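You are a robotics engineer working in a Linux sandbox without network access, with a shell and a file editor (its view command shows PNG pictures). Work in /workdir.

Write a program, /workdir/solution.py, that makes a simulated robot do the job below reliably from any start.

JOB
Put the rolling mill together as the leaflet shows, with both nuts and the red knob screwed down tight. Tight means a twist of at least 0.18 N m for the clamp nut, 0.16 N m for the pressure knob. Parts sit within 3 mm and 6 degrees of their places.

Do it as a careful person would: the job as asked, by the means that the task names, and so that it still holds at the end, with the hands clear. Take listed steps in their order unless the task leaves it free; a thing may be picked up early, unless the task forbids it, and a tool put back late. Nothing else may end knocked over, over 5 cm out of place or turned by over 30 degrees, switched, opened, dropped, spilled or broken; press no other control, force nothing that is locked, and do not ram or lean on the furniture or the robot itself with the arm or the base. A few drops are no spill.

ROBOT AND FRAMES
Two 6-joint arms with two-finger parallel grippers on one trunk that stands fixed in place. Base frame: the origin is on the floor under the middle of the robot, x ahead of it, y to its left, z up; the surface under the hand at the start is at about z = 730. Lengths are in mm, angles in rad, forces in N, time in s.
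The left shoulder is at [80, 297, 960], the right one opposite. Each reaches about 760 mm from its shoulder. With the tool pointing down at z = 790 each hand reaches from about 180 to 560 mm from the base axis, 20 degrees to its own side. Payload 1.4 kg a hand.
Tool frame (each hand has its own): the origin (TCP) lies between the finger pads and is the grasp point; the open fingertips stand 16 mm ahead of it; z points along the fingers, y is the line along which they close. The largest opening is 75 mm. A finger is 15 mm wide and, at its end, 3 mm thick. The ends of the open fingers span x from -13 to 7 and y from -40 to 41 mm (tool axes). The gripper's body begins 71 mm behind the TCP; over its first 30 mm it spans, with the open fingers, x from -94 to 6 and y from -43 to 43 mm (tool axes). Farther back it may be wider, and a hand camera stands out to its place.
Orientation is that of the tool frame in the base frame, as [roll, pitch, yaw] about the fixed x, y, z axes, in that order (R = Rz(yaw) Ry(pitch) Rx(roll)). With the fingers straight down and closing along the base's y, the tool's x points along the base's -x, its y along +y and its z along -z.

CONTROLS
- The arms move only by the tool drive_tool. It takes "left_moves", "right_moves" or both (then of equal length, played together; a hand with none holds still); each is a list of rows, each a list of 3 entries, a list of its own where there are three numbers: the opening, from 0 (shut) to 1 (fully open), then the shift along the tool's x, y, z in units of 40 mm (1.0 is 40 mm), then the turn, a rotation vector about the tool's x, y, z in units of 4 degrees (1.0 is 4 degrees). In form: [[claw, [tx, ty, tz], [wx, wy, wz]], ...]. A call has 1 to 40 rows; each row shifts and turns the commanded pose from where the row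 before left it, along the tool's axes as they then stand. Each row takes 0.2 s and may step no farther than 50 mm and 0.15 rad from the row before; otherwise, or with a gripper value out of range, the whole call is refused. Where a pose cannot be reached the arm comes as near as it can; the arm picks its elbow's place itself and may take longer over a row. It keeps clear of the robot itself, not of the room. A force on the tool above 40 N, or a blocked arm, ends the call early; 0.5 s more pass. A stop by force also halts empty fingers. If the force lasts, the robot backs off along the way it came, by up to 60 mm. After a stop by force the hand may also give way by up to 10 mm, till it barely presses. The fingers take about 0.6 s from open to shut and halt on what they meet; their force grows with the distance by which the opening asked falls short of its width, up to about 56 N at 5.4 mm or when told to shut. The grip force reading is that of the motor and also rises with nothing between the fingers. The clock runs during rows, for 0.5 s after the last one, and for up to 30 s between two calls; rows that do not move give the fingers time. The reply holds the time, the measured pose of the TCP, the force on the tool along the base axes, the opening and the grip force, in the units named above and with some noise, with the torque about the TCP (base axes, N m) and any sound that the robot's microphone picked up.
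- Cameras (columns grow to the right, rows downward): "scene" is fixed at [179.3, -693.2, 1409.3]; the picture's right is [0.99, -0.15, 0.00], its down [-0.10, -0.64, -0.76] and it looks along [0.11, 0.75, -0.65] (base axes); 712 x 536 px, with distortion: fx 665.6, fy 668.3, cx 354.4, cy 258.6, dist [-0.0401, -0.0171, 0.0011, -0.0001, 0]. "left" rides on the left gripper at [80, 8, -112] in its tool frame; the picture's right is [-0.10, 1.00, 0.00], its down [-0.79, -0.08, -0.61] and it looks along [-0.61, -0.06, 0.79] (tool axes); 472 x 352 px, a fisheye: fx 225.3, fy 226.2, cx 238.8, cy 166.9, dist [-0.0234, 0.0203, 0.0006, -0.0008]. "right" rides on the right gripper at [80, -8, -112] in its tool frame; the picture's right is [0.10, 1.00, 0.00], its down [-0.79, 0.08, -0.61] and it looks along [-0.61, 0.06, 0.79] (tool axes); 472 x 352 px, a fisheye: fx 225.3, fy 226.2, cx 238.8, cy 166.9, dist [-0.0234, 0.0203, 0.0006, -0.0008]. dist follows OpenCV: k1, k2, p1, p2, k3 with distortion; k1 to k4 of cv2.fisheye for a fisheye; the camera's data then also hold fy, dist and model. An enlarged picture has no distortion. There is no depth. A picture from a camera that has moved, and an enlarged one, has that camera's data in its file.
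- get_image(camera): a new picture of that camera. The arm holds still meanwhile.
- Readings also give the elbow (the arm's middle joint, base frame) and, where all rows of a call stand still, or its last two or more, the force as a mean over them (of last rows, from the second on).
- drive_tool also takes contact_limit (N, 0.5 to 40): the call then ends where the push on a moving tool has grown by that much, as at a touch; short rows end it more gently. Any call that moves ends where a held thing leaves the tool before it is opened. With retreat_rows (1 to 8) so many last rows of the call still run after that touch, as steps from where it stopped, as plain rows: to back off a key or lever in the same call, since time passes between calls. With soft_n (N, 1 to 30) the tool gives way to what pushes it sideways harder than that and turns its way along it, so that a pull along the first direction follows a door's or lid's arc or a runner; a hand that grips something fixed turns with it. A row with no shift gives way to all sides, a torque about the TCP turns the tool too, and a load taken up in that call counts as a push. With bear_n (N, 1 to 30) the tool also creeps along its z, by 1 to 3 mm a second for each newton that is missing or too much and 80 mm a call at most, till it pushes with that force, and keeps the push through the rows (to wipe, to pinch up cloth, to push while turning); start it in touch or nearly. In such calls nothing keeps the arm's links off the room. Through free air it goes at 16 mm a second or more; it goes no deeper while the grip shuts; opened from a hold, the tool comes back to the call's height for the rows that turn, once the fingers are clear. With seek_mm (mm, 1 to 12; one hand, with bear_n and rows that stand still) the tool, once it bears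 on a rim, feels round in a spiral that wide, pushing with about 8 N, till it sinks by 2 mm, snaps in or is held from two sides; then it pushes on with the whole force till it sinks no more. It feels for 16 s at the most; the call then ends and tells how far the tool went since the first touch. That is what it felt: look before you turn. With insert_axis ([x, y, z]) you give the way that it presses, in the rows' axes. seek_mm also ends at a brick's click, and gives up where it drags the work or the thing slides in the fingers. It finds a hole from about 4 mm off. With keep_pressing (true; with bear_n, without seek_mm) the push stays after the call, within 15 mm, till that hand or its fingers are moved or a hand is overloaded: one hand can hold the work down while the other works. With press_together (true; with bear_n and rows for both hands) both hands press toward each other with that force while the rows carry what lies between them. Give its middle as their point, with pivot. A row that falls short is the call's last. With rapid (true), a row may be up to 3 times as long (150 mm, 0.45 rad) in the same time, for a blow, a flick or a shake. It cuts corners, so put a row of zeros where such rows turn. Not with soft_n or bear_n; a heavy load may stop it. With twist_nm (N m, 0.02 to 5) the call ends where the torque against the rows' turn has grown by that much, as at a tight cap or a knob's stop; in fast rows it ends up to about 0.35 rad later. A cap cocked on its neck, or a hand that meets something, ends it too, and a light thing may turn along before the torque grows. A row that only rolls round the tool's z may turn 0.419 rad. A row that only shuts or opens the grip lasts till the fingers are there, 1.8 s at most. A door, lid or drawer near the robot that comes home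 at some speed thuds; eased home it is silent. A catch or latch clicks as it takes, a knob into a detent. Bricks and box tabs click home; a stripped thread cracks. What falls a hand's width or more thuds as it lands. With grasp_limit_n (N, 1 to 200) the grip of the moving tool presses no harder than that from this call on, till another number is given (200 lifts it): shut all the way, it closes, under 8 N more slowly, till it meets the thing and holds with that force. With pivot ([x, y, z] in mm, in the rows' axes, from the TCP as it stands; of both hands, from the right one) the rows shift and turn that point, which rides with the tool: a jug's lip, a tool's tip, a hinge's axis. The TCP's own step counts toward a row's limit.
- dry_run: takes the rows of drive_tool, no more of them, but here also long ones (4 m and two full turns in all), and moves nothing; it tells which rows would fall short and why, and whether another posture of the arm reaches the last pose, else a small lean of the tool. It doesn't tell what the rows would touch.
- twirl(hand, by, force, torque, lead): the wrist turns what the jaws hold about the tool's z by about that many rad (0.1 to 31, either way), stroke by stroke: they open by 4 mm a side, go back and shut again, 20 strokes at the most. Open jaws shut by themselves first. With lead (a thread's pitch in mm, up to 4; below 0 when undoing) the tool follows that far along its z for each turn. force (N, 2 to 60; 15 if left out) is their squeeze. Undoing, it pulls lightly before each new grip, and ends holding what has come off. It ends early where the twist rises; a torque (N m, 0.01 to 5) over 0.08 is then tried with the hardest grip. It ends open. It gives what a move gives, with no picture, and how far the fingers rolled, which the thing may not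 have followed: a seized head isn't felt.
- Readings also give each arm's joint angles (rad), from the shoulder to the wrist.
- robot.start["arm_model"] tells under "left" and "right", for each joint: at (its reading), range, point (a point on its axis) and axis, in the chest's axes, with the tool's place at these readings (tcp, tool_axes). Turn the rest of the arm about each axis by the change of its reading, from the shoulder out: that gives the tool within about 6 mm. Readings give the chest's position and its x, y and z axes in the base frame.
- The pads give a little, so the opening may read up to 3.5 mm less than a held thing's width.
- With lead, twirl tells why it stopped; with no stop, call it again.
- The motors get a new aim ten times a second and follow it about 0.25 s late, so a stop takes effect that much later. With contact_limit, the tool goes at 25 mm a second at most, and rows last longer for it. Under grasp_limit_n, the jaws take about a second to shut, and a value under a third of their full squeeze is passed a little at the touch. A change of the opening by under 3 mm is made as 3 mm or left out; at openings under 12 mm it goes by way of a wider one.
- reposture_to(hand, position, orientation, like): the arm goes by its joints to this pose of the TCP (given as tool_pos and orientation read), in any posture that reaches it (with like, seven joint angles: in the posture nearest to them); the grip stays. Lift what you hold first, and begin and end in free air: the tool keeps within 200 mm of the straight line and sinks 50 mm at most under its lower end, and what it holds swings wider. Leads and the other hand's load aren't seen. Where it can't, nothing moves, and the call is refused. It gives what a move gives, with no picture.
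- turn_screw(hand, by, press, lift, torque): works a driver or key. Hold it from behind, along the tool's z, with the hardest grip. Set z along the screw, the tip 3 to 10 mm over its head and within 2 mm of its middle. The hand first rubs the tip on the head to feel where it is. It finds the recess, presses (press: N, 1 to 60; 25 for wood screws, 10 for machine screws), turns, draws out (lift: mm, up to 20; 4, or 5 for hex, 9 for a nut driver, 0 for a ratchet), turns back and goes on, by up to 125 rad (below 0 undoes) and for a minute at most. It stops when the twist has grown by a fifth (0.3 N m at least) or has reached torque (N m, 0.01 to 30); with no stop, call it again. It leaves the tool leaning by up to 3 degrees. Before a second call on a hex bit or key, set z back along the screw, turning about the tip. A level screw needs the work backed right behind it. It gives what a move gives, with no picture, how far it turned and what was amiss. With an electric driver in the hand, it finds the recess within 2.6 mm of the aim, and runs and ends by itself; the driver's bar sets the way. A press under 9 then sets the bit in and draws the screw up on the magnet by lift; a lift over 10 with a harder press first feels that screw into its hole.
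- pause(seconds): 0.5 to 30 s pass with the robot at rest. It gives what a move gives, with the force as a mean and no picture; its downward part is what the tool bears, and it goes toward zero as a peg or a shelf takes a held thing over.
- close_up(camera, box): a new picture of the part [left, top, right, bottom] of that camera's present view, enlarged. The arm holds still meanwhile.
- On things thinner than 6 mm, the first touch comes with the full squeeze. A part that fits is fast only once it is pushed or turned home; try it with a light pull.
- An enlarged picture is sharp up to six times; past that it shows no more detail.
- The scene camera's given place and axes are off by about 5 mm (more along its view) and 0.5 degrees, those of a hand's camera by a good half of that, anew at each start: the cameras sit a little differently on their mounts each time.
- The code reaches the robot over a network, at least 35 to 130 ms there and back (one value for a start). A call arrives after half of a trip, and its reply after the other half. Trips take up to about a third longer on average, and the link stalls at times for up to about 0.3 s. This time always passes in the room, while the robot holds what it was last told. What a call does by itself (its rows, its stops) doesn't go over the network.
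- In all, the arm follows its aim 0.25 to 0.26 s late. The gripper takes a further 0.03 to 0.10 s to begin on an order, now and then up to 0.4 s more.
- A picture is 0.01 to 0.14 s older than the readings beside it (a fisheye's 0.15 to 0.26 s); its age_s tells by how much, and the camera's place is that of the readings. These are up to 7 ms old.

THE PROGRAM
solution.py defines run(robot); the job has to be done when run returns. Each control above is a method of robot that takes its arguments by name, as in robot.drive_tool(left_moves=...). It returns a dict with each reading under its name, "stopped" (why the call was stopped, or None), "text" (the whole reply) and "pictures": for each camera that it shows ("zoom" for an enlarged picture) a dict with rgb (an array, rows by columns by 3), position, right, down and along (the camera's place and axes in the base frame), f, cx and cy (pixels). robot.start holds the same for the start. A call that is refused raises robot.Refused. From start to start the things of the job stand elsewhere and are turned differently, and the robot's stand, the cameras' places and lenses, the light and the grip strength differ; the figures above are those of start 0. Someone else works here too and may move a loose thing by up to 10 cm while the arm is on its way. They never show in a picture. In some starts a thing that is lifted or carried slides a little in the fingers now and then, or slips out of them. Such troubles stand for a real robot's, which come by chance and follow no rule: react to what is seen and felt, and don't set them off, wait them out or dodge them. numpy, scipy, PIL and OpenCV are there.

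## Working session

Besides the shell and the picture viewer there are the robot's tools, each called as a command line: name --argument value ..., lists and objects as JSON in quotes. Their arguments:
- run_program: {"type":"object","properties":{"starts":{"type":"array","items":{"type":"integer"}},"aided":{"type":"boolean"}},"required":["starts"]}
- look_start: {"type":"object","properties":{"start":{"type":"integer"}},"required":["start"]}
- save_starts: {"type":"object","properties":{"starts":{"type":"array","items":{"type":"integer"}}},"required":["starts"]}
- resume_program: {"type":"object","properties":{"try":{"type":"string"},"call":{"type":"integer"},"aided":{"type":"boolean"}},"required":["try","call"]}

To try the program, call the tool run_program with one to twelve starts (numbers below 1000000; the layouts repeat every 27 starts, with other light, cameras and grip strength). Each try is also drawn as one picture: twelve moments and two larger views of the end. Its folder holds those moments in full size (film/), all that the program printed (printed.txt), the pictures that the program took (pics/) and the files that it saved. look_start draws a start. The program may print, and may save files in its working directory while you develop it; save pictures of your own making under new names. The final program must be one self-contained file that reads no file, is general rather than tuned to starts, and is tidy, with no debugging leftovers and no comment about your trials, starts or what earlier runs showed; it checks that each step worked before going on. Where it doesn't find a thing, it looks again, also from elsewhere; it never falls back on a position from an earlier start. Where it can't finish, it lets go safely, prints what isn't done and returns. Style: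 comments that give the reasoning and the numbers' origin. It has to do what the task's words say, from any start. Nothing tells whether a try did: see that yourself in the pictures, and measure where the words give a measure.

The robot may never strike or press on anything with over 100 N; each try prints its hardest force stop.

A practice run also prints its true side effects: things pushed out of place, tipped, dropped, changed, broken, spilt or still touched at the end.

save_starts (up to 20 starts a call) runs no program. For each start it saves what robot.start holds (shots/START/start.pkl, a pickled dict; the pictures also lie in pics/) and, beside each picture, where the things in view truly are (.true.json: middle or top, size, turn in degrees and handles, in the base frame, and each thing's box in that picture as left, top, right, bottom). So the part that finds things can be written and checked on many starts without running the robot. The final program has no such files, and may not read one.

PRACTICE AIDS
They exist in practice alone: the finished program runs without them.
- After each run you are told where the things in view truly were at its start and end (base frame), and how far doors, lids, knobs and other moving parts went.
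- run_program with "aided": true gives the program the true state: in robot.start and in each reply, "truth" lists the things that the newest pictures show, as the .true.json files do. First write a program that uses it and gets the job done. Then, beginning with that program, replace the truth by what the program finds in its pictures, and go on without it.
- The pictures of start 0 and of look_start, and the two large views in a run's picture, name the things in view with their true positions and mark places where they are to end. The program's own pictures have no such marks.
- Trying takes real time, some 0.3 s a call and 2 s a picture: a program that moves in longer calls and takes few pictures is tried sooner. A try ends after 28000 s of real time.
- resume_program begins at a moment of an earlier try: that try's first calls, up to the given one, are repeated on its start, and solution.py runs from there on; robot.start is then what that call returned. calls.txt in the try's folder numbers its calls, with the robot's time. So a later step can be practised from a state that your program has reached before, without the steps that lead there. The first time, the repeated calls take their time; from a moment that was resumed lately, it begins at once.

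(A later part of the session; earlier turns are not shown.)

```bash
cd /workdir && wc -l src/*.py dev/*.py && ls runs | tail -5
```

```text
   222 src/a_geom.py
   216 src/b_view.py
   182 src/c_parts.py
   256 src/d_robot.py
   120 src/e_room.py
   247 src/f_find.py
   169 src/f_plan.py
   258 src/g_shop.py
   248 src/h_work.py
    82 dev/base.py
    16 dev/bench.py
     4 dev/build.py
    14 dev/cal.py
    29 dev/cal2.py
    25 dev/cal3.py
    20 dev/det.py
    22 dev/fing.py
    50 dev/fing2.py
    72 dev/hook_dev.py
    12 dev/hook_survey.py
    22 dev/lib.py
    23 dev/matfit.py
    10 dev/meas.py
    19 dev/montage.py
    89 dev/partfit.py
    22 dev/plan.py
    19 dev/rect.py
    64 dev/shapefit.py
     9 dev/show.py
    17 dev/showp.py
    21 dev/t.py
    25 dev/t2.py
    16 dev/tri.py
  2620 total
015_start18
015_start21
015_start3
015_start8
015_start9
```

```bash
cd /workdir && cat src/a_geom.py src/c_parts.py
```

```text
import collections
import contextlib
import functools
import itertools
import math

import cv2
import numpy as np
from scipy.optimize import least_squares
from scipy.spatial import ConvexHull, cKDTree
from scipy.spatial.distance import cdist

# ----------------------------------------------------------------------------------------------
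# Rigid motions.  A pose is a 4x4 matrix in mm; rot_x, rot_y and rot_z take degrees.
# ----------------------------------------------------------------------------------------------

X, Y, Z = np.eye(3)
norm = np.linalg.norm


def unit(v):
    return np.asarray(v, float) / norm(v)


def rot(vector):
    """Rotation matrix of a rotation vector (rad)."""
    return cv2.Rodrigues(np.asarray(vector, float))[0]


def rotvec(R):
    """Rotation vector of a rotation matrix; exact also for very small turns."""
    w = np.array([R[2, 1] - R[1, 2], R[0, 2] - R[2, 0], R[1, 0] - R[0, 1]]) / 2
    s, c = norm(w), (R[0, 0] + R[1, 1] + R[2, 2] - 1) / 2
    if c < -0.99:
        return cv2.Rodrigues(np.ascontiguousarray(R[:3, :3]))[0].ravel()
    return w * (math.atan2(s, c) / s) if s > 1e-12 else w


def rot_x(deg):
    return rot(X * math.radians(deg))


def rot_y(deg):
    return rot(Y * math.radians(deg))


def rot_z(deg):
    return rot(Z * math.radians(deg))


def swing(a, b):
    """The least rotation that takes direction a to direction b."""
    a, b = unit(a), unit(b)
    w = np.cross(a, b)
    if norm(w) < 1e-9:
        return np.eye(3) if a @ b > 0 else rot(math.pi * unit(np.cross(a, [0.36, 0.48, 0.8])))
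    return rot(unit(w) * math.atan2(norm(w), a @ b))


def pose(R=None, p=None):
    T = np.eye(4)
    if R is not None:
        T[:3, :3] = R
    if p is not None:
        T[:3, 3] = p
    return T


def inv(T):
    return pose(T[:3, :3].T, -T[:3, :3].T @ T[:3, 3])


def apply(T, points):
    return np.asarray(points) @ T[:3, :3].T + T[:3, 3]


def shifted(T, by):
    return pose(T[:3, :3], T[:3, 3] + by)


def turned(T, R, about):
    return pose(R @ T[:3, :3], about + R @ (T[:3, 3] - about))


def gap(A, B):
    """Distance (mm) and angle (degrees) between two poses."""
    return norm(A[:3, 3] - B[:3, 3]), math.degrees(norm(rotvec(A[:3, :3].T @ B[:3, :3])))


def between(A, B, s):
    return pose(A[:3, :3] @ rot(s * rotvec(A[:3, :3].T @ B[:3, :3])), A[:3, 3] + s * (B[:3, 3] - A[:3, 3]))


# ----------------------------------------------------------------------------------------------
# Shapes: unions of convex pieces, with the edges that a camera can see on them.
# ----------------------------------------------------------------------------------------------

def box(x0, x1, y0, y1, z0, z1):
    return np.array(list(itertools.product((x0, x1), (y0, y1), (z0, z1))), float)


def lathe(profile, axis=2, at=(0, 0, 0), sides=24):
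    """Convex body of revolution about y or z from (radius, place along the axis) pairs."""
    a = np.arange(sides) * 2 * np.pi / sides
    rings = np.vstack([np.c_[r * np.cos(a), r * np.sin(a), np.full(sides, h)] for r, h in profile])
    return (rings[:, [0, 2, 1]] if axis == 1 else rings) + at


def prism(outline, y0, y1):
    """Convex outline in the x-z plane, drawn out along y."""
    return np.array([(x, y, z) for x, z in outline for y in (y0, y1)], float)


def walls(x0, x1, y0, y1, z0, z1, thick):
    return [box(x0, x0 + thick, y0, y1, z0, z1), box(x1 - thick, x1, y0, y1, z0, z1),
            box(x0 + thick, x1 - thick, y0, y0 + thick, z0, z1), box(x0 + thick, x1 - thick, y1 - thick, y1, z0, z1)]


def circle(radius, centre, normal):
    """A line drawn on a face (the rim of a hole): its points and the face's normal."""
    return lathe([(radius, 0)]) @ swing(Z, normal).T + centre, np.asarray(normal, float)


class Shape:
    def __init__(self, pieces, lines=(), step=1.5):
        self.pieces, self.lines, planes, edges = [], list(lines), [], []
        for points in pieces:
            hull = ConvexHull(points)
            eq = hull.equations
            self.pieces.append(points[hull.vertices])
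            planes.append(eq[np.unique(np.round(eq, 5) + 0.0, axis=0, return_index=True)[1]])
            for i, (corners, others) in enumerate(zip(hull.simplices, hull.neighbors)):
                for k, j in enumerate(others):
                    if i < j and eq[i, :3] @ eq[j, :3] < 0.9999:
                        edges.append((points[corners[k - 1]], points[corners[k - 2]], eq[i, :3], eq[j, :3]))
        self.first = np.cumsum([0] + [len(p) for p in planes[:-1]])
        self.planes = np.vstack(planes).astype(np.float32)
        self.corners = np.vstack(self.pieces)
        self.hull = self.corners[ConvexHull(self.corners).vertices]
        self.low, self.high = self.corners.min(0), self.corners.max(0)
        self.middle = (self.low + self.high) / 2
        self.radius = norm(self.hull - self.middle, axis=1).max()
        edges += [(a, b, n, n) for loop, n in lines for a, b in zip(loop, np.roll(loop, 1, 0))]
        self._sample_edges(edges, step)
        self.sketches = {}

    def _sample_edges(self, edges, step):
        rows = []
        for a, b, n1, n2 in edges:
            length = norm(b - a)
            n = max(1, round(length / step))
            rows += [np.r_[a + (b - a) * (i + 0.5) / n, (b - a) / length, n1, n2, length / n] for i in range(n)]
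        rows = np.array(rows)
        point, along, n1, n2 = rows[:, :3], rows[:, 3:6], rows[:, 6:9], rows[:, 9:12]
        # Where pieces join, an edge may be buried or lie in a flat face: see how much of a small
        # ring round it is inside the body.  Half means flat, all means buried.
        a = (np.arange(24) + 0.5) * np.pi / 12
        side = np.cross(along, n1)
        filled = np.mean([self.distance(point + 0.1 * (np.cos(t) * n1 + np.sin(t) * side)) < 1e-3 for t in a], 0)
        bend = (n1 * n2).sum(1)
        drawn, rounded = bend > 0.9999, (bend > 0.93) & (bend <= 0.9999)
        keep = np.where(drawn | rounded, filled < 0.55, (abs(filled - 0.5) > 0.05) & (filled < 0.9))
        keep &= ~rounded | (self.distance(point + 0.1 * (n1 + n2)) > 0.05)
        self.point, self.along, self.n1, self.n2 = point[keep], along[keep], n1[keep], n2[keep]
        self.length, self.rounded = rows[keep, 12], rounded[keep]

    def distance(self, points):
        """Signed distance to the body; a little too small off its edges and corners."""
        d = self.planes[:, :3] @ np.asarray(points, np.float32).T + self.planes[:, 3:]
        return np.maximum.reduceat(d, self.first).min(0)

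    def skin(self):
        """Points about 4 mm apart all over the body, for telling how near it comes to other things."""
        grid = np.stack(np.meshgrid(*(np.linspace(a + 0.2, b - 0.2, 2 + int((b - a) / 5))
                                      for a, b in zip(self.low, self.high))), -1).reshape(-1, 3)
        points = np.vstack([self.corners, self.point, grid[abs(self.distance(grid) + 1.5) < 1.5]])
        return points[np.unique(np.floor(points / 4), axis=0, return_index=True)[1]]

    def hides(self, eye, points, slack=0.03):
        """Which of the points the body hides from the eye (both in the body's frame)."""
        ray = points - eye
        t = np.clip(ray @ (self.middle - eye) / (ray * ray).sum(1), 0, 1)
        near = np.flatnonzero(norm(eye + ray * t[:, None] - self.middle, axis=1) < self.radius)
        hidden = np.zeros(len(points), bool)
        if len(near):
            height = (self.planes[:, :3] @ eye + self.planes[:, 3] + slack).astype(np.float32)[:, None]
            rate = self.planes[:, :3] @ ray[near].T.astype(np.float32) + np.float32(1e-9)
            with np.errstate(divide='ignore', invalid='ignore'):
                t = -height / rate
            enter = np.maximum.reduceat(np.where(rate < 0, t, 0), self.first)
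            leave = np.minimum.reduceat(np.where(rate > 0, t, 1), self.first)
            hidden[near] = (enter < np.minimum(leave, 1)).any(0)
        return hidden

    def seen_edges(self, eye, limit=400):
        """Edge samples that the eye sees, and whether each lies on an outline."""
        sight = eye - self.point
        f1, f2 = (self.n1 * sight).sum(1) > 0, (self.n2 * sight).sum(1) > 0
        index = np.flatnonzero(np.where(self.rounded, f1 != f2, f1 | f2))
        if len(index) > 2 * limit:
            index = index[np.linspace(0, len(index) - 1, 2 * limit).astype(int)]
        index = index[~self.hides(eye, self.point[index])]
        return index, f1[index] != f2[index]

    def sketch(self, direction):
        """The look from afar, kept for directions 10 degrees apart: points on edges, the same a step along
        their edges and points spread over the outline's area; then that edge length and that area."""
        key = tuple(np.round(6 * direction).astype(int))
        if key not in self.sketches:
            sight = unit(np.add(key, 0.01))
            eye = self.middle + 400 * sight
            index, outline = self.seen_edges(eye, 10000)
            total = np.cumsum(self.length[index] * np.where(outline, 1, 0.6) * norm(np.cross(self.along[index], sight), axis=1))
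            index = index[np.searchsorted(total, (np.arange(80) + 0.5) * total[-1] / 80)]
            across = np.linspace(-self.radius, self.radius, 30)
            grid = self.middle + np.array([(a, b, 0) for a in across for b in across]) @ swing(Z, sight).T
            grid = grid[self.hides(eye, 2 * grid - eye)]
            inner = grid[np.linspace(0, len(grid) - 1, 80).astype(int)]
            self.sketches[key] = (np.vstack([self.point[index], self.point[index] + self.along[index], inner]),
                                  total[-1], len(grid) * (across[1] - across[0]) ** 2)
        return self.sketches[key]


# ----------------------------------------------------------------------------------------------
# The kit, measured from close-up pictures.  Each part is drawn as it sits in the finished mill:
# x toward the back, y along the rollers toward the hand wheel, z up.
# ----------------------------------------------------------------------------------------------

BOTH = (-1, 1)


def frame_shape():
    """Origin on the mat, midway between the four posts."""
    pieces = [box(-69.7, 49.3, -91.5, 59.5, 0, 12)]
    for sy in BOTH:
        pieces.append(box(-13.5, 13.5, sy * 35.1, sy * 52.9, 12, 40))
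        post = np.vstack([box(13.5, 28.9, 35.1, 52.9, 12, 119.3), box(15.3, 27.1, 36.9, 51.1, 12, 122)])
        pieces += [post * [sx, sy, 1] for sx in BOTH]
        pieces.append(lathe([(2.95, 122), (2.95, 146.7), (2, 147.8)], at=(-sy * 21.25, sy * 44, 0), sides=18))
    pieces += walls(-60.3, -37.7, -11.3, 11.3, 12, 28.2, 3.9) + walls(-30.7, 30.7, -90.8, -53.3, 12, 20.2, 2.9)
    label = np.array([[-61.9, -74.9, 12], [-47.8, -74.9, 12], [-47.8, -34.8, 12], [-61.9, -34.8, 12]])
    return Shape(pieces, [(label, Z)], step=2.5)


def block_shape(height):
    """H-shaped from above, with a U groove whose centre is 6.8 mm under the top."""
    top = height / 2
    groove = [(6.25 * math.sin(a), top - 6.8 - 6.25 * math.cos(a)) for a in np.radians(np.arange(0, 91, 18))]
    groove += [(6.25, top - 2), (8.2, top)]
    pieces = [box(-13, 13, -12.05, 12.05, -top, groove[0][1])]
    for s in BOTH:
        pieces += [prism([(s * a[0], a[1]), (s * b[0], b[1]), (s * 13, a[1]), (s * 13, b[1])], -12.05, 12.05)
                   for a, b in zip(groove, groove[1:])]
        pieces += [box(s * 13, s * 17.9, sy * 9.45, sy * 12.05, -top, top) for sy in BOTH]
    return Shape(pieces, step=1.2)


def roller_shape(long_ends):
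    pieces = [lathe([(16.6, -30.3), (17, -29.9), (17, 29.9), (16.6, 30.3)], 1)]
    pieces += [lathe([(6, s * 30.3), (6, s * 57.2)], 1, sides=18) for s in BOTH]
    pieces += [lathe([(5, s * 57.2), (5, s * 77.9), (3.5, s * 79.7)], 1, sides=18) for s in long_ends]
    return Shape(pieces, step=2)


def yoke_shape():
    pieces = [box(-12.9, 12.9, -54, 54, -1.3, 13)]
    for s in BOTH:
        pieces += [box(-17.9, 17.9, s * 54, s * 56.6, -13, 13), box(-12.9, 12.9, s * 35.6, s * 54, -13, -1.3)]
    return Shape(pieces, step=2)


def gear_shape():
    tooth = prism([(14.6, -1.55), (14.6, 1.55), (18.6, -0.78), (18.6, 0.78)], -7.05, 7.05)
    pieces = [lathe([(15.1, -7.05), (15.1, 7.05)], 1, sides=22)] + [tooth @ rot_y(k * 360 / 22).T for k in range(22)]
    return Shape(pieces, [circle(6.25, s * 7.05 * Y, s * Y) for s in BOTH], step=2.4)


def guard_shape():
    pieces = [box(-25.9, 25.9, -14, 14, 48, 50.7), box(-25.9, 25.9, -14, -11.6, -50.7, 48)]
    return Shape(pieces + [box(s * 25.9, s * 23.5, -11.6, 14, -50.7, 48) for s in BOTH], step=2.5)


def wheel_shape():
    pieces = [lathe([(34.1, -5.1), (35.4, -3), (35.4, 3), (34.1, 5.1)], 1, sides=36)]
    pieces += [lathe([(11, s * 5.1), (11, s * 9.9)], 1) for s in BOTH]
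    return Shape(pieces, [circle(5.35, s * 9.9 * Y, s * Y) for s in BOTH], step=2)


def rest_shape():
    peg = np.vstack([box(-5.9, 5.9, -5.9, 5.9, -30.5, 21.9), box(-4.9, 4.9, -4.9, 4.9, -32, 21.9)])
    lips = [box(-16.9, 16.9, s * 27.9, s * 25.5, 26.3, 32.2) for s in BOTH]
    return Shape([peg, box(-16.9, 16.9, -27.9, 27.9, 21.9, 26.3)] + lips, step=2)


def bridge_shape():
    holes = [circle(6.3, 5 * Z, Z)] + [circle(4.3, (-s * 21.25, s * 44, 5), Z) for s in BOTH]
    return Shape([box(-29, 29, -53, 53, -5, 5)], holes, step=2)


def nut_shape():
    pieces = [lathe([(11, -3.4), (11.95, -2.45), (11.95, 6.55), (11, 7.5)]), lathe([(7.4, -7.5), (7.4, -3.4)])]
    return Shape(pieces, [circle(3.65, s * 7.5 * Z, s * Z) for s in BOTH], step=1.2)


def knob_shape():
    return Shape([lathe([(15.8, 11.6), (17.8, 13.6), (17.8, 24.6), (15.2, 26.3)], sides=8),
                  lathe([(6, -10.3), (6, 11.6)], sides=18), lathe([(8.9, -14.4), (8.9, -10.3)], sides=18),
                  lathe([(3.7, -26.5), (4.9, -25.3), (4.9, -14.4)], sides=18)])


HALF_TURN = rot_z(180)


class Kind:
    """A sort of part.  downs are the ways it can lie, spans (direction, width) the ways it can be gripped;
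    a flip about z, or any turn about an axis, may leave it looking the same."""

    def __init__(self, name, shape, colour, grams, downs, spans, flip=True, axis=None, steady=9):
        self.steady = steady
        self.name, self.shape, self.colour, self.grams, self.spans, self.axis = name, shape, colour, grams, spans, axis
        self.flips = [np.eye(3), HALF_TURN] if flip else [np.eye(3)]
        spins = [np.eye(3)] if axis is None else [rot(axis * a) for a in np.radians(range(0, 360, 15))]
        self.twins = np.array([pose(flip @ spin) for flip in self.flips for spin in spins])
        self.rests = [self.resting(swing(down, -Z)) for down in downs]

    def resting(self, R, at=(0, 0, 0)):
        """The pose with this orientation whose lowest point is level with a place."""
        return pose(R, np.asarray(at) - Z * (self.shape.hull @ R[2]).min())

    def nearest(self, T, reference):
        """Of the poses that look the same as T, the one that is turned least from the reference."""
        R = reference[:3, :3]
        options = [T[:3, :3] @ F for F in self.flips]
        if self.axis is not None:
            options = [swing(R @ self.axis, option @ self.axis) @ R for option in options]
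        return pose(max(options, key=lambda option: (option * R).sum()), T[:3, 3])

    def gap(self, T, reference):
        return gap(self.nearest(T, reference), reference)

    def period(self, rest):
        """Degrees of turn about the upright after which a lying part looks the same."""
        return next(p for p in (1, 180, 360) if self.gap(pose(rot_z(p)) @ rest, rest)[1] < 0.1 or p == 360)

    def lies(self):
        """Every way of lying on a level top, in steps that move no corner by more than 5 mm."""
        found = []
        for rest in self.rests:
            period = self.period(rest)
            steps = math.ceil(math.radians(period) * self.shape.radius / 5)
            found += [pose(rot_z(period * k / steps)) @ rest for k in range(steps)]
        return found


def block_kind(name, height, grams):
    return Kind(name, block_shape(height), 'yellow', grams, (-Z, Z, Y, X), [(Y, 24.1), (X, 35.8), (Z, height)])


SHORT_BLOCK, TALL_BLOCK = block_kind('short bearing block', 19, 30), block_kind('tall bearing block', 34, 50)
PLAIN_ROLLER = Kind('plain roller', roller_shape(BOTH), 'grey', 150, [-Z], [(X, 34)], axis=Y)
DIMPLED_ROLLER = Kind('dimpled roller', roller_shape([-1]), 'dark', 150, [-Z], [(X, 34)], flip=False, axis=Y)
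YOKE = Kind('pressure yoke', yoke_shape(), 'grey', 100, (-Z, Z, X), [(X, 25.8), (Z, 26)])
GEAR = Kind('steel gear', gear_shape(), 'grey', 40, (-Z, Y), [(X, 37.2), (Y, 14.1)], axis=Y)
GUARD = Kind('gear guard', guard_shape(), 'yellow', 30, (-Z, -Y, Y, X, Z), [(X, 51.8), (Y, 28)], flip=False)
WHEEL = Kind('hand wheel', wheel_shape(), 'dark', 50, (Y, -Z), [(X, 70.8), (Y, 10.2)], axis=Y, steady=1)
REST = Kind('feed rest', rest_shape(), 'grey', 40, (-Z, Z, (1, 0, -0.22), (0, 1, -0.43)), [(Y, 55.8), (X, 33.8)])
BRIDGE = Kind('bridge plate', bridge_shape(), 'green', 100, [-Z], [(X, 58)])
NUT = Kind('clamp nut', nut_shape(), 'grey', 20, (-Z, Z, X, (1, 0, 1), (1, 0, -1)), [(X, 23.9)], flip=False, axis=Z, steady=3)
KNOB = Kind('pressure knob', knob_shape(), 'red', 40, ((0.883, 0.366, -0.293), Z), [(X, 35.6)], flip=False, axis=Z)


class Seat:
    """A part's place, and the way out of it as offsets (mm); the part goes in by that way backward.
    slide is how far it may be left to sink in its guides where the hand cannot follow it down."""

    def __init__(self, kind, place, way, slide=0, twist=None):
        self.kind, self.T, self.way, self.slide, self.twist = kind, pose(p=place), np.array(way, float), slide, twist
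        self.part = None


def leaflet_steps():
    """The seats in the leaflet's order.  Heights add up from the frame's sills (40) and the parts' sizes;
    each way passes 7 mm clear of where the part enters its guides, and ends clear of the studs (148)."""
    def up(*heights):
        return [h * Z for h in heights]

    return [
        *(Seat(SHORT_BLOCK, (0, s * 44, 49.5), up(89, 124), slide=24) for s in BOTH),
        Seat(PLAIN_ROLLER, (0, 0, 52), up(26, 94, 124), slide=12),
        *(Seat(TALL_BLOCK, (0, s * 44, 76), up(70, 105), slide=12) for s in BOTH),
        Seat(DIMPLED_ROLLER, (0, 0, 86), up(26, 60, 90), slide=6),
        Seat(YOKE, (0, 0, 106), up(36, 70)),
        *(Seat(GEAR, (0, -64.5, z), [(0, -29, 0), (0, -42, 40)]) for z in (52, 86)),
        Seat(GUARD, (0, -72, 62.7), [(0, 0, 14), (0, -34, 14), (0, -45, 35)]),
        Seat(WHEEL, (0, 67.5, 52), [(0, 29, 0), (0, 42, 40)]),
        Seat(REST, (-49, 0, 44), [(0, 0, 23), (-20, 0, 48)]),
        Seat(BRIDGE, (0, 0, 127), up(33, 58)),
        *(Seat(NUT, (-s * 21.25, s * 44, 153), up(9, 34), twist=0.18) for s in BOTH),
        Seat(KNOB, (0, 0, 156), up(9, 45), twist=0.16)]


KIT = [seat.kind for seat in leaflet_steps()]
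```

```bash
cd /workdir && cat src/d_robot.py src/e_room.py
```

```text
# ----------------------------------------------------------------------------------------------
# The arms.  Joints are [yaw, shoulder, elbow, wrist pitch, wrist swing, roll]; lengths and limits
# are those of robot.start["arm_model"].
# ----------------------------------------------------------------------------------------------

LIMITS = np.array([[-2.0, -1.536, 0.35, -1.536, -1.536, -2.059], [2.0, 2.059, 3.054, 1.536, 1.536, 2.059]])
UPPER_ARM, FOREARM, FOREARM_BEND, WRIST_LINK = 264.0, math.hypot(245, 60), math.atan2(60, 245), 74.1
WRIST_TO_TCP = np.array([44, 0, 166.3])
DOWN = np.diag([-1.0, 1.0, -1.0])
FULL_OPENING = 75.0
# How far each moving joint trails its command (rad), measured by driving it to and fro.
FRICTION = np.array([7, 21.5, 17, 12, 15, 13]) * 1e-3
# Newton metres that bend each joint by a radian: they give the sag under a load.
SPRING = np.array([80, 80, 80, 10, 10, 10])


def turns_about(axis, angle):
    R = np.zeros(np.shape(angle) + (3, 3))
    i, j = (axis + 1) % 3, (axis + 2) % 3
    R[..., axis, axis] = 1
    R[..., i, i] = R[..., j, j] = np.cos(angle)
    R[..., j, i], R[..., i, j] = np.sin(angle), -np.sin(angle)
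    return R


def forward(q, side):
    """Tool poses for joint angles (one set or many), and the elbow, wrist pitch axis and wrist."""
    yaw, shoulder, elbow, pitch, sway, roll = np.moveaxis(np.asarray(q), -1, 0)
    fore, tilt = shoulder + elbow - FOREARM_BEND, shoulder + elbow + pitch - np.pi
    out = np.cumsum([20 + UPPER_ARM * np.sin(shoulder), FOREARM * np.sin(fore), -WRIST_LINK * np.sin(tilt)], 0)
    up = np.cumsum([960 + UPPER_ARM * np.cos(shoulder), FOREARM * np.cos(fore), -WRIST_LINK * np.cos(tilt)], 0)
    places = np.stack([60 + out * np.cos(yaw), 300 * side + out * np.sin(yaw), up], -1)
    T = np.zeros(np.shape(yaw) + (4, 4))
    T[..., :3, :3] = turns_about(2, yaw) @ turns_about(1, tilt) @ turns_about(0, sway) @ turns_about(2, roll) @ DOWN
    T[..., :3, 3], T[..., 3, 3] = places[2] + T[..., :3, :3] @ WRIST_TO_TCP, 1
    return T, places


def backward(T, side):
    """Joint angles, elbow up, for tool poses (one or many); NaN where the arm is too short."""
    wrist = T[..., :3, 3] - T[..., :3, :3] @ WRIST_TO_TCP - [60, 300 * side, 960]
    yaw = np.arctan2(wrist[..., 1], wrist[..., 0])
    M = turns_about(2, -yaw) @ T[..., :3, :3] @ DOWN
    tilt = np.arctan2(M[..., 0, 2], M[..., 2, 2])
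    out = np.hypot(wrist[..., 0], wrist[..., 1]) - 20 + WRIST_LINK * np.sin(tilt)
    up = wrist[..., 2] + WRIST_LINK * np.cos(tilt)
    with np.errstate(invalid='ignore'):
        bend = np.arccos((out ** 2 + up ** 2 - UPPER_ARM ** 2 - FOREARM ** 2) / (2 * UPPER_ARM * FOREARM))
    shoulder = np.arctan2(out, up) - np.arctan2(FOREARM * np.sin(bend), UPPER_ARM + FOREARM * np.cos(bend))
    pitch = (tilt - shoulder - bend - FOREARM_BEND) % (2 * np.pi) - np.pi
    return np.stack([yaw, shoulder, bend + FOREARM_BEND, pitch, -np.arcsin(np.clip(M[..., 1, 2], -1, 1)),
                     np.arctan2(M[..., 1, 0], M[..., 1, 1])], -1)


def joint_room(q):
    """Least distance (rad) of any joint from its limits; -1 where there is no solution."""
    return np.nan_to_num(np.minimum(q - LIMITS[0], LIMITS[1] - q).min(-1), nan=-1.0)


# ----------------------------------------------------------------------------------------------
# The gripper, in its tool frame, measured from close-up pictures.  A finger is a wedge; each row
# below is a cut through it: z, least x, most x, inner face and back (from the middle of the pad).
# ----------------------------------------------------------------------------------------------

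FINGER_CUTS = np.array([(16, -3, 4.9, -0.3, 2.3), (14.7, -5.3, 6.5, -0.2, 2.8), (-5, -23.2, 6.5, 0.7, 5.8),
                        (-18, -34.5, 6.5, 1.3, 9.4), (-30, -44.7, 6.5, 1.8, 14.7), (-45, -62.7, 6.5, 2.5, 21),
                        (-55, -94, 6.5, 3, 24.2), (-63, -94, 6.5, 3.3, 24.2)])
GRIPPER_BODY = Shape([box(-94, 6, -43, 43, -101, -71), box(-90, 8, -38, 38, -71, -62)], step=50)


def finger_pieces(side, opening=0.0):
    cuts = [box(x0, x1, side * (y0 + opening / 2), side * (y1 + opening / 2), z, z) for z, x0, x1, y0, y1 in FINGER_CUTS]
    return [np.vstack(cuts[:3])] + [np.vstack(cuts[k:k + 2]) for k in range(2, len(cuts) - 1)]


def finger_cut(z):
    return [np.interp(z, FINGER_CUTS[::-1, 0], FINGER_CUTS[::-1, k]) for k in range(1, 5)]


def gripper_skin():
    """Balls (x, y, z, radius, side of the finger they move with) that cover the gripper and its camera."""
    balls = []
    for z in np.r_[16, 14.7, 11:-20:-4, -24:-63:-6.5]:
        x0, x1, y0, y1 = finger_cut(z)
        across = np.linspace(x0, x1, 2 + int((x1 - x0) / (4 if z > -20 else 7)))
        rim = [(x, y) for x in across for y in (y0, y1)] + [(x, (y0 + y1) / 2) for x in (x0, x1) if y1 - y0 > 8]
        balls += [(x, s * y, z, 0, s) for x, y in rim for s in BOTH]
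    balls += [(x, y, -66, 6, 0) for x in np.linspace(-87, 2, 9) for y in np.linspace(-36, 36, 7)]
    balls += [(x, y, -87, 14, 0) for x in np.linspace(-82, -6, 5) for y in (-31, -10, 10, 31)]
    balls += [(-44, 0, z, 33, 0) for z in (-115, -135, -155)]
    balls += [(x, 0, -122, 10, 0) for x in np.arange(-5, 70, 12)] + [(84, y, -118, 22, 0) for y in (-7, 7)]
    return np.array(balls, float)


FINGERS = {side: Shape(finger_pieces(side), step=50) for side in BOTH}
SKIN = gripper_skin()


def gripper_balls(opening):
    return SKIN[:, :3] + np.outer(SKIN[:, 4], Y * opening / 2), SKIN[:, 3]


class Setback(Exception):
    """Something did not go as planned; the step is thought over and tried again."""


class Arm:
    """One arm with its camera.  Poses are in the mill's frame, joint angles are as the motors read them."""

    def __init__(self, robot, name):
        self.robot, self.name, self.side = robot, name, 1 if name == 'left' else -1
        self.note(robot.start)
        self.aim, self.aim_known = self.reading, True       # rows build on the commanded pose
        self.lens = robot.start['pictures'][name]
        self.given_mount = inv(self.reading) @ camera_pose(self.lens)
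        self.base, self.offsets, self.mount = np.eye(4), np.zeros(6), self.given_mount
        self.asked_opening, self.sag = FULL_OPENING, np.zeros(6)
        self.held, self.way_out = None, []

    def note(self, reply):
        roll, pitch, yaw = reply[self.name + '_orientation']
        self.reading = pose(rot(Z * yaw) @ rot(Y * pitch) @ rot(X * roll), reply[self.name + '_tool_pos'])
        self.q = backward(self.reading, self.side)
        self.opening, self.reply = reply[self.name + '_width'], reply

    def tool(self, q=None):
        return self.base @ forward((self.q if q is None else q) + self.offsets, self.side)[0]

    def reach(self, T):
        return backward(inv(self.base) @ T, self.side) - self.offsets

    def link_balls(self, q):
        """Centres and radii of balls that cover the upper arm, the forearm and the wrist."""
        elbow, pitch, wrist = forward(q + self.offsets, self.side)[1]
        shoulder = np.array([60, 300 * self.side, 960])
        back = unit((wrist - shoulder) * [1, 1, 0])
        back -= (back @ (pitch - wrist)) * (pitch - wrist) / WRIST_LINK ** 2
        centres = np.vstack([np.linspace(shoulder, elbow, 5)[1:], np.linspace(elbow, pitch, 7)[1:],
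                             wrist + np.outer([0, 45], unit(back))])
        return apply(self.base, centres), np.array([50, 50, 50, 65, 60, 50, 45, 45, 45, 48, 40, 38])

    # -- moving

    def drive(self, commands, **options):
        """Sends joint commands, one for each 0.2 s.  The robot rounds rows to two decimals; so does this."""
        rows = []
        for goal in forward(np.array(commands), self.side)[0]:
            distance, angle = gap(self.aim, goal)
            for left in range(max(1, math.ceil(distance / 48), math.ceil(angle / 8.2)), 0, -1):
                step = inv(self.aim) @ between(self.aim, goal, 1 / left)
                shift, turn = np.round(step[:3, 3] / 40, 2), np.round(np.degrees(rotvec(step[:3, :3])) / 4, 2)
                self.aim = self.aim @ pose(rot(np.radians(4 * turn)), 40 * shift)
                rows.append([self.asked_opening / FULL_OPENING, shift.tolist(), turn.tolist()])
        for first in range(0, len(rows), 40):
            self.note(self.robot.drive_tool(**{self.name + '_moves': rows[first:first + 40]}, **options))
            if self.reply['stopped']:
                self.lose_aim()
                raise Setback(f'the {self.name} arm was stopped: {self.reply["stopped"]}')

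    def lose_aim(self):
        """After a stop, or a move that the robot steered itself, the commanded pose is only roughly known."""
        self.aim, self.aim_known = forward(self.q + self.lead(self.q), self.side)[0], False

    def regain_aim(self):
        """In free air: a move to a pose given outright makes the commanded pose known again."""
        if not self.aim_known:
            T = forward(np.clip(self.q + self.lead(self.q), LIMITS[0] + 0.02, LIMITS[1] - 0.02), self.side)[0]
            angles = [math.atan2(T[2, 1], T[2, 2]), -math.asin(T[2, 0]), math.atan2(T[1, 0], T[0, 0])]
            self.note(self.robot.reposture_to(hand=self.name, position=T[:3, 3].tolist(), orientation=angles,
                                              like=self.reply[self.name + '_joint angles']))
            self.aim, self.aim_known = T, True

    def follow(self, path, **options):
        """Runs along joint angles; each joint's command leads by what its friction holds it back."""
        path = np.vstack([self.q, path])
        k = np.arange(1, len(path))
        trend = path[np.minimum(k + 1, len(path) - 1)] - path[np.maximum(k - 3, 0)]
        commands = path[1:] + [self.lead(q) for q in path[1:]] + FRICTION * np.clip(trend / 0.004, -1, 1)
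        self.drive(np.clip(commands, LIMITS[0] + 0.005, LIMITS[1] - 0.005), **options)

    def line(self, goal, step=8.0, start=None):
        """Joint angles along the straight way to a tool pose, step mm (or step / 3 degrees) apart."""
        start = self.tool() if start is None else start
        distance, angle = gap(start, goal)
        n = max(2, math.ceil(max(distance, 3 * angle) / step))
        path = self.reach(np.array([between(start, goal, k / n) for k in range(1, n + 1)]))
        if joint_room(path).min() < -0.02 or abs(np.diff(path, axis=0)).max() > 0.5:
            raise Setback(f'the {self.name} arm cannot follow a straight line there')
        return path

    def glide(self, goal, step=8.0):
        self.follow(self.line(goal, step))

    def settle(self, goal, swings=7, size=1.7):
        """Comes to rest within about 0.5 mm of a pose, where plain moves stick up to 10 mm off.

        The joints swing about the goal with fading strokes, so friction cannot hold them to one side.
        What error stays is sag, and is allowed for from then on."""
        q = self.shake(goal, swings, size)
        self.sag += 0.7 * np.clip(q - self.q, -0.05, 0.05)

    def shake(self, goal, swings=5, size=1.7):
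        q, n = self.line(goal)[-1], 4 * swings
        wave = np.r_[0, np.linspace(size, 0.7, n) * np.sin(np.arange(1, n + 1) * np.pi / 2), 0]
        # Neighbouring joints swing against each other, which keeps the tool's own swing small.
        self.drive(q + self.lead(q) + np.outer(wave, FRICTION * [1, 1, -1, -1, -1, 1]))
        return q

    def jaws(self, opening, rows=4):
        """Sets the opening (mm) with the arm at rest and its springs slack."""
        self.asked_opening = float(np.clip(opening, 0, FULL_OPENING))
        self.drive([self.q + self.sag] * rows)

    def lead(self, q):
        """How far the command must lead the joints against their sag and the weight of what is held."""
        if self.held is None:
            return self.sag
        height = (self.tool(q + np.vstack([np.zeros(6), 1e-4 * np.eye(6)])) @ self.held.grip)[:, 2, 3]
        return self.sag + (height[1:] - height[0]) / 1e-4 * 9.81e-6 * self.held.kind.grams / SPRING

    # -- seeing

    def camera(self, q=None):
        return self.tool(q) @ self.mount

    def blockers(self, T=None):
        T = self.tool() if T is None else T
        return [(GRIPPER_BODY, T)] + [(FINGERS[s], T @ pose(p=Y * s * self.opening / 2)) for s in BOTH]

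    def fisheye(self, points, q=None):
        """Where points fall in the camera's plain picture (its small distortion does not matter here)."""
        x = apply(inv(self.camera(q)), points)
        sideways = norm(x[:, :2], axis=1, keepdims=True) + 1e-9
        return self.lens['f'] * np.arctan2(sideways, x[:, 2:]) * x[:, :2] / sideways + [self.lens['cx'], self.lens['cy']]

    def look(self, points, widest=300):
        """An enlarged picture that just holds the points."""
        pixels = self.fisheye(np.asarray(points))
        size = np.array(self.lens['rgb'].shape[1::-1])
        low, high = np.clip(pixels.min(0), 0, size - 1), np.clip(pixels.max(0), 0, size - 1)
        half = np.clip((high - low) / 2, 30, widest / 2)
        middle = np.clip((low + high) / 2, half, size - 1 - half)
        corners = np.r_[middle - half, middle + half].round().astype(int).tolist()
        picture = self.robot.close_up(camera=self.name, box=corners)['pictures']['zoom']
        view = View(picture)
        view.q, view.opening = backward(view.T @ inv(self.given_mount), self.side), self.opening
        self.place_view(view)
        return view

    def place_view(self, view):
        """Gives a view the pose that the present calibration says it was taken from."""
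        T = self.tool(view.q)
        view.T = T @ self.mount
        view.blockers = [(GRIPPER_BODY, T)] + [(FINGERS[s], T @ pose(p=Y * s * view.opening / 2)) for s in BOTH]


# ----------------------------------------------------------------------------------------------
# What is in the way, and ways round it.
# ----------------------------------------------------------------------------------------------

TABLE_Z = -9.0                                    # the mat is 9 mm thick


def mat_shape():
    """The mat that the frame is fixed on, with its label and the wooden nests that the parts came in."""
    pieces = [box(-158, 154.8, -351.3, 325, TABLE_Z, 0), box(108.7, 137.3, -311.3, -282.7, 0, 13)]
    pieces += [box(x + s * 12.1, x + s * 15.9, 198, 249.6, 0, 8) for x in (-43.3, -111.2) for s in BOTH]
    for x, y, a, b, height, thick in ((112.7, 213, 29.1, 11.2, 7, 5.5), (112.4, 137.9, 13.7, 13.7, 15.5, 7.5),
                                      (48.8, -172, 20.5, 12.7, 4.3, 4.6), (48.8, -232, 20.5, 12.7, 4.3, 4.6),
                                      (51, -302, 32.9, 20.7, 5, 5.3)):
        pieces += walls(x - a, x + a, y - b, y + b, 0, height, thick)
    label = np.array([[-155, 243, 0], [-141, 243, 0], [-141, 315, 0], [-155, 315, 0]], float)
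    return Shape(pieces, [(label, Z), circle(6, (123, -297, 13), Z)], step=4)


MAT = mat_shape()
TABLE = Shape([box(-205, 600, -540, 590, -60, TABLE_Z)], step=500)
WALL = Shape([box(-900, 900, 585, 700, -800, 900)], step=900)
BENCH = Shape([box(-80, 162, -442, 442, 798, 862), box(-80, 0, -40, 40, 862, 2000)], step=900)
# An A3 card that leans back at 60 degrees; the origin is in the middle of its foot.
LEAFLET = Shape([prism([(0, 0), (148.5, 257), (151, 255.5), (3, 0)], -210, 210)], step=6)
# Millimetres that the hand travels, at most, for one radian of each joint.
LEVERS = np.array([520, 520, 420, 260, 200, 110])


class Obstacles:
    def __init__(self, things, balls=None):
        self.things = [(shape, inv(T)) for shape, T in things]
        corners = [apply(T, shape.hull) for shape, T in things]
        self.low, self.high = np.array([c.min(0) for c in corners]), np.array([c.max(0) for c in corners])
        self.balls = balls

    def clearance(self, centres, radii=0.0, cap=30.0):
        """Least gap (mm, up to cap) between a set of balls and the obstacles."""
        radii = np.broadcast_to(radii, len(centres))
        low, high = (centres - radii[:, None]).min(0), (centres + radii[:, None]).max(0)
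        apart = np.maximum(self.low - high, low - self.high).max(1)
        for k in np.argsort(apart):
            if apart[k] >= cap:
                break
            shape, back = self.things[k]
            local = apply(back, centres)
            near = np.maximum(shape.low - local, local - shape.high).max(1) - radii < cap
            if near.any():
                cap = min(cap, float((shape.distance(local[near]) - radii[near]).min()))
        if self.balls is not None:
            others, sizes = self.balls
            near = np.maximum(others - high, low - others).max(1) - sizes < cap
            if near.any():
                cap = min(cap, (cdist(centres, others[near]) - radii[:, None] - sizes[near]).min())
        return cap

    def arm_clearance(self, arm, q, opening, load=None, cap=30.0):
        """Least gap for the whole arm at joint angles q; load is points that ride in the tool frame."""
        T = arm.tool(q)
        centres, radii = gripper_balls(opening)
        cap = self.clearance(apply(T, centres), radii, cap)
        if load is not None:
            cap = self.clearance(apply(T, load), cap=cap)
        return self.clearance(*arm.link_balls(q), cap)


def joint_distance(a, b):
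    return norm((np.asarray(a) - b) * LEVERS, axis=-1)


def find_way(start, goal, clearance, margin=24.0):
    """Corners of a free way through joint space: straight if that will do, else by two random trees."""
    ends = [(q, clearance(q) - 1.5) for q in (start, goal)]

    def free(a, b):
        length, done = joint_distance(a, b) + 1e-9, 0.0
        while done < length:
            q = a + (b - a) * done / length
            # The margin shrinks near the ends, which may be close to things.
            spare = clearance(q) - min(margin, *(room + 0.15 * joint_distance(q, end) for end, room in ends))
            if spare < 0:
                return False
            done += 10 + 0.7 * spare
        return True

    if free(start, goal):
        return [start, goal]
    rng = np.random.default_rng(0)
    trees = [[[start]], [[goal]]]
    for turn in range(500):
        grown, other = trees[turn % 2], trees[1 - turn % 2]
        # Mostly draw near the direct way, and leaning toward a raised hand.
        spread = min(1.0, 0.25 + turn / 150)
        target = start + (goal - start) * rng.random() + spread * rng.normal([0, -0.5, 0, 0, 0, 0], 0.6)
        target = np.clip(target, LIMITS[0] + 0.05, LIMITS[1] - 0.05)
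        branch = min(grown, key=lambda b: joint_distance(b[-1], target))
        tip = branch[-1] + (target - branch[-1]) * min(1, rng.uniform(50, 200) / joint_distance(branch[-1], target))
        if free(branch[-1], tip):
            grown.append(branch + [tip])
            meet = min(other, key=lambda b: joint_distance(b[-1], tip))
            if free(tip, meet[-1]):
                way = (grown[-1] + meet[::-1])[::-1 if turn % 2 else 1]
                short = [0]
                while short[-1] < len(way) - 1:
                    i = short[-1]
                    short.append(next(j for j in range(len(way) - 1, i, -1) if j == i + 1 or free(way[i], way[j])))
                return [way[i] for i in short]
    raise Setback('no free way was found')


def paced(way, speed):
    """Joint angles along a way, at most speed mm a row, easing in and out of every corner."""
    path = []
    for a, b in zip(way, way[1:]):
        n = math.ceil(joint_distance(a, b) / speed) + 2
        pace = np.minimum(1, 0.4 * np.minimum(np.arange(n) + 1, n - np.arange(n)))
        path += list(a + np.outer(np.cumsum(pace) / pace.sum(), b - a))
```

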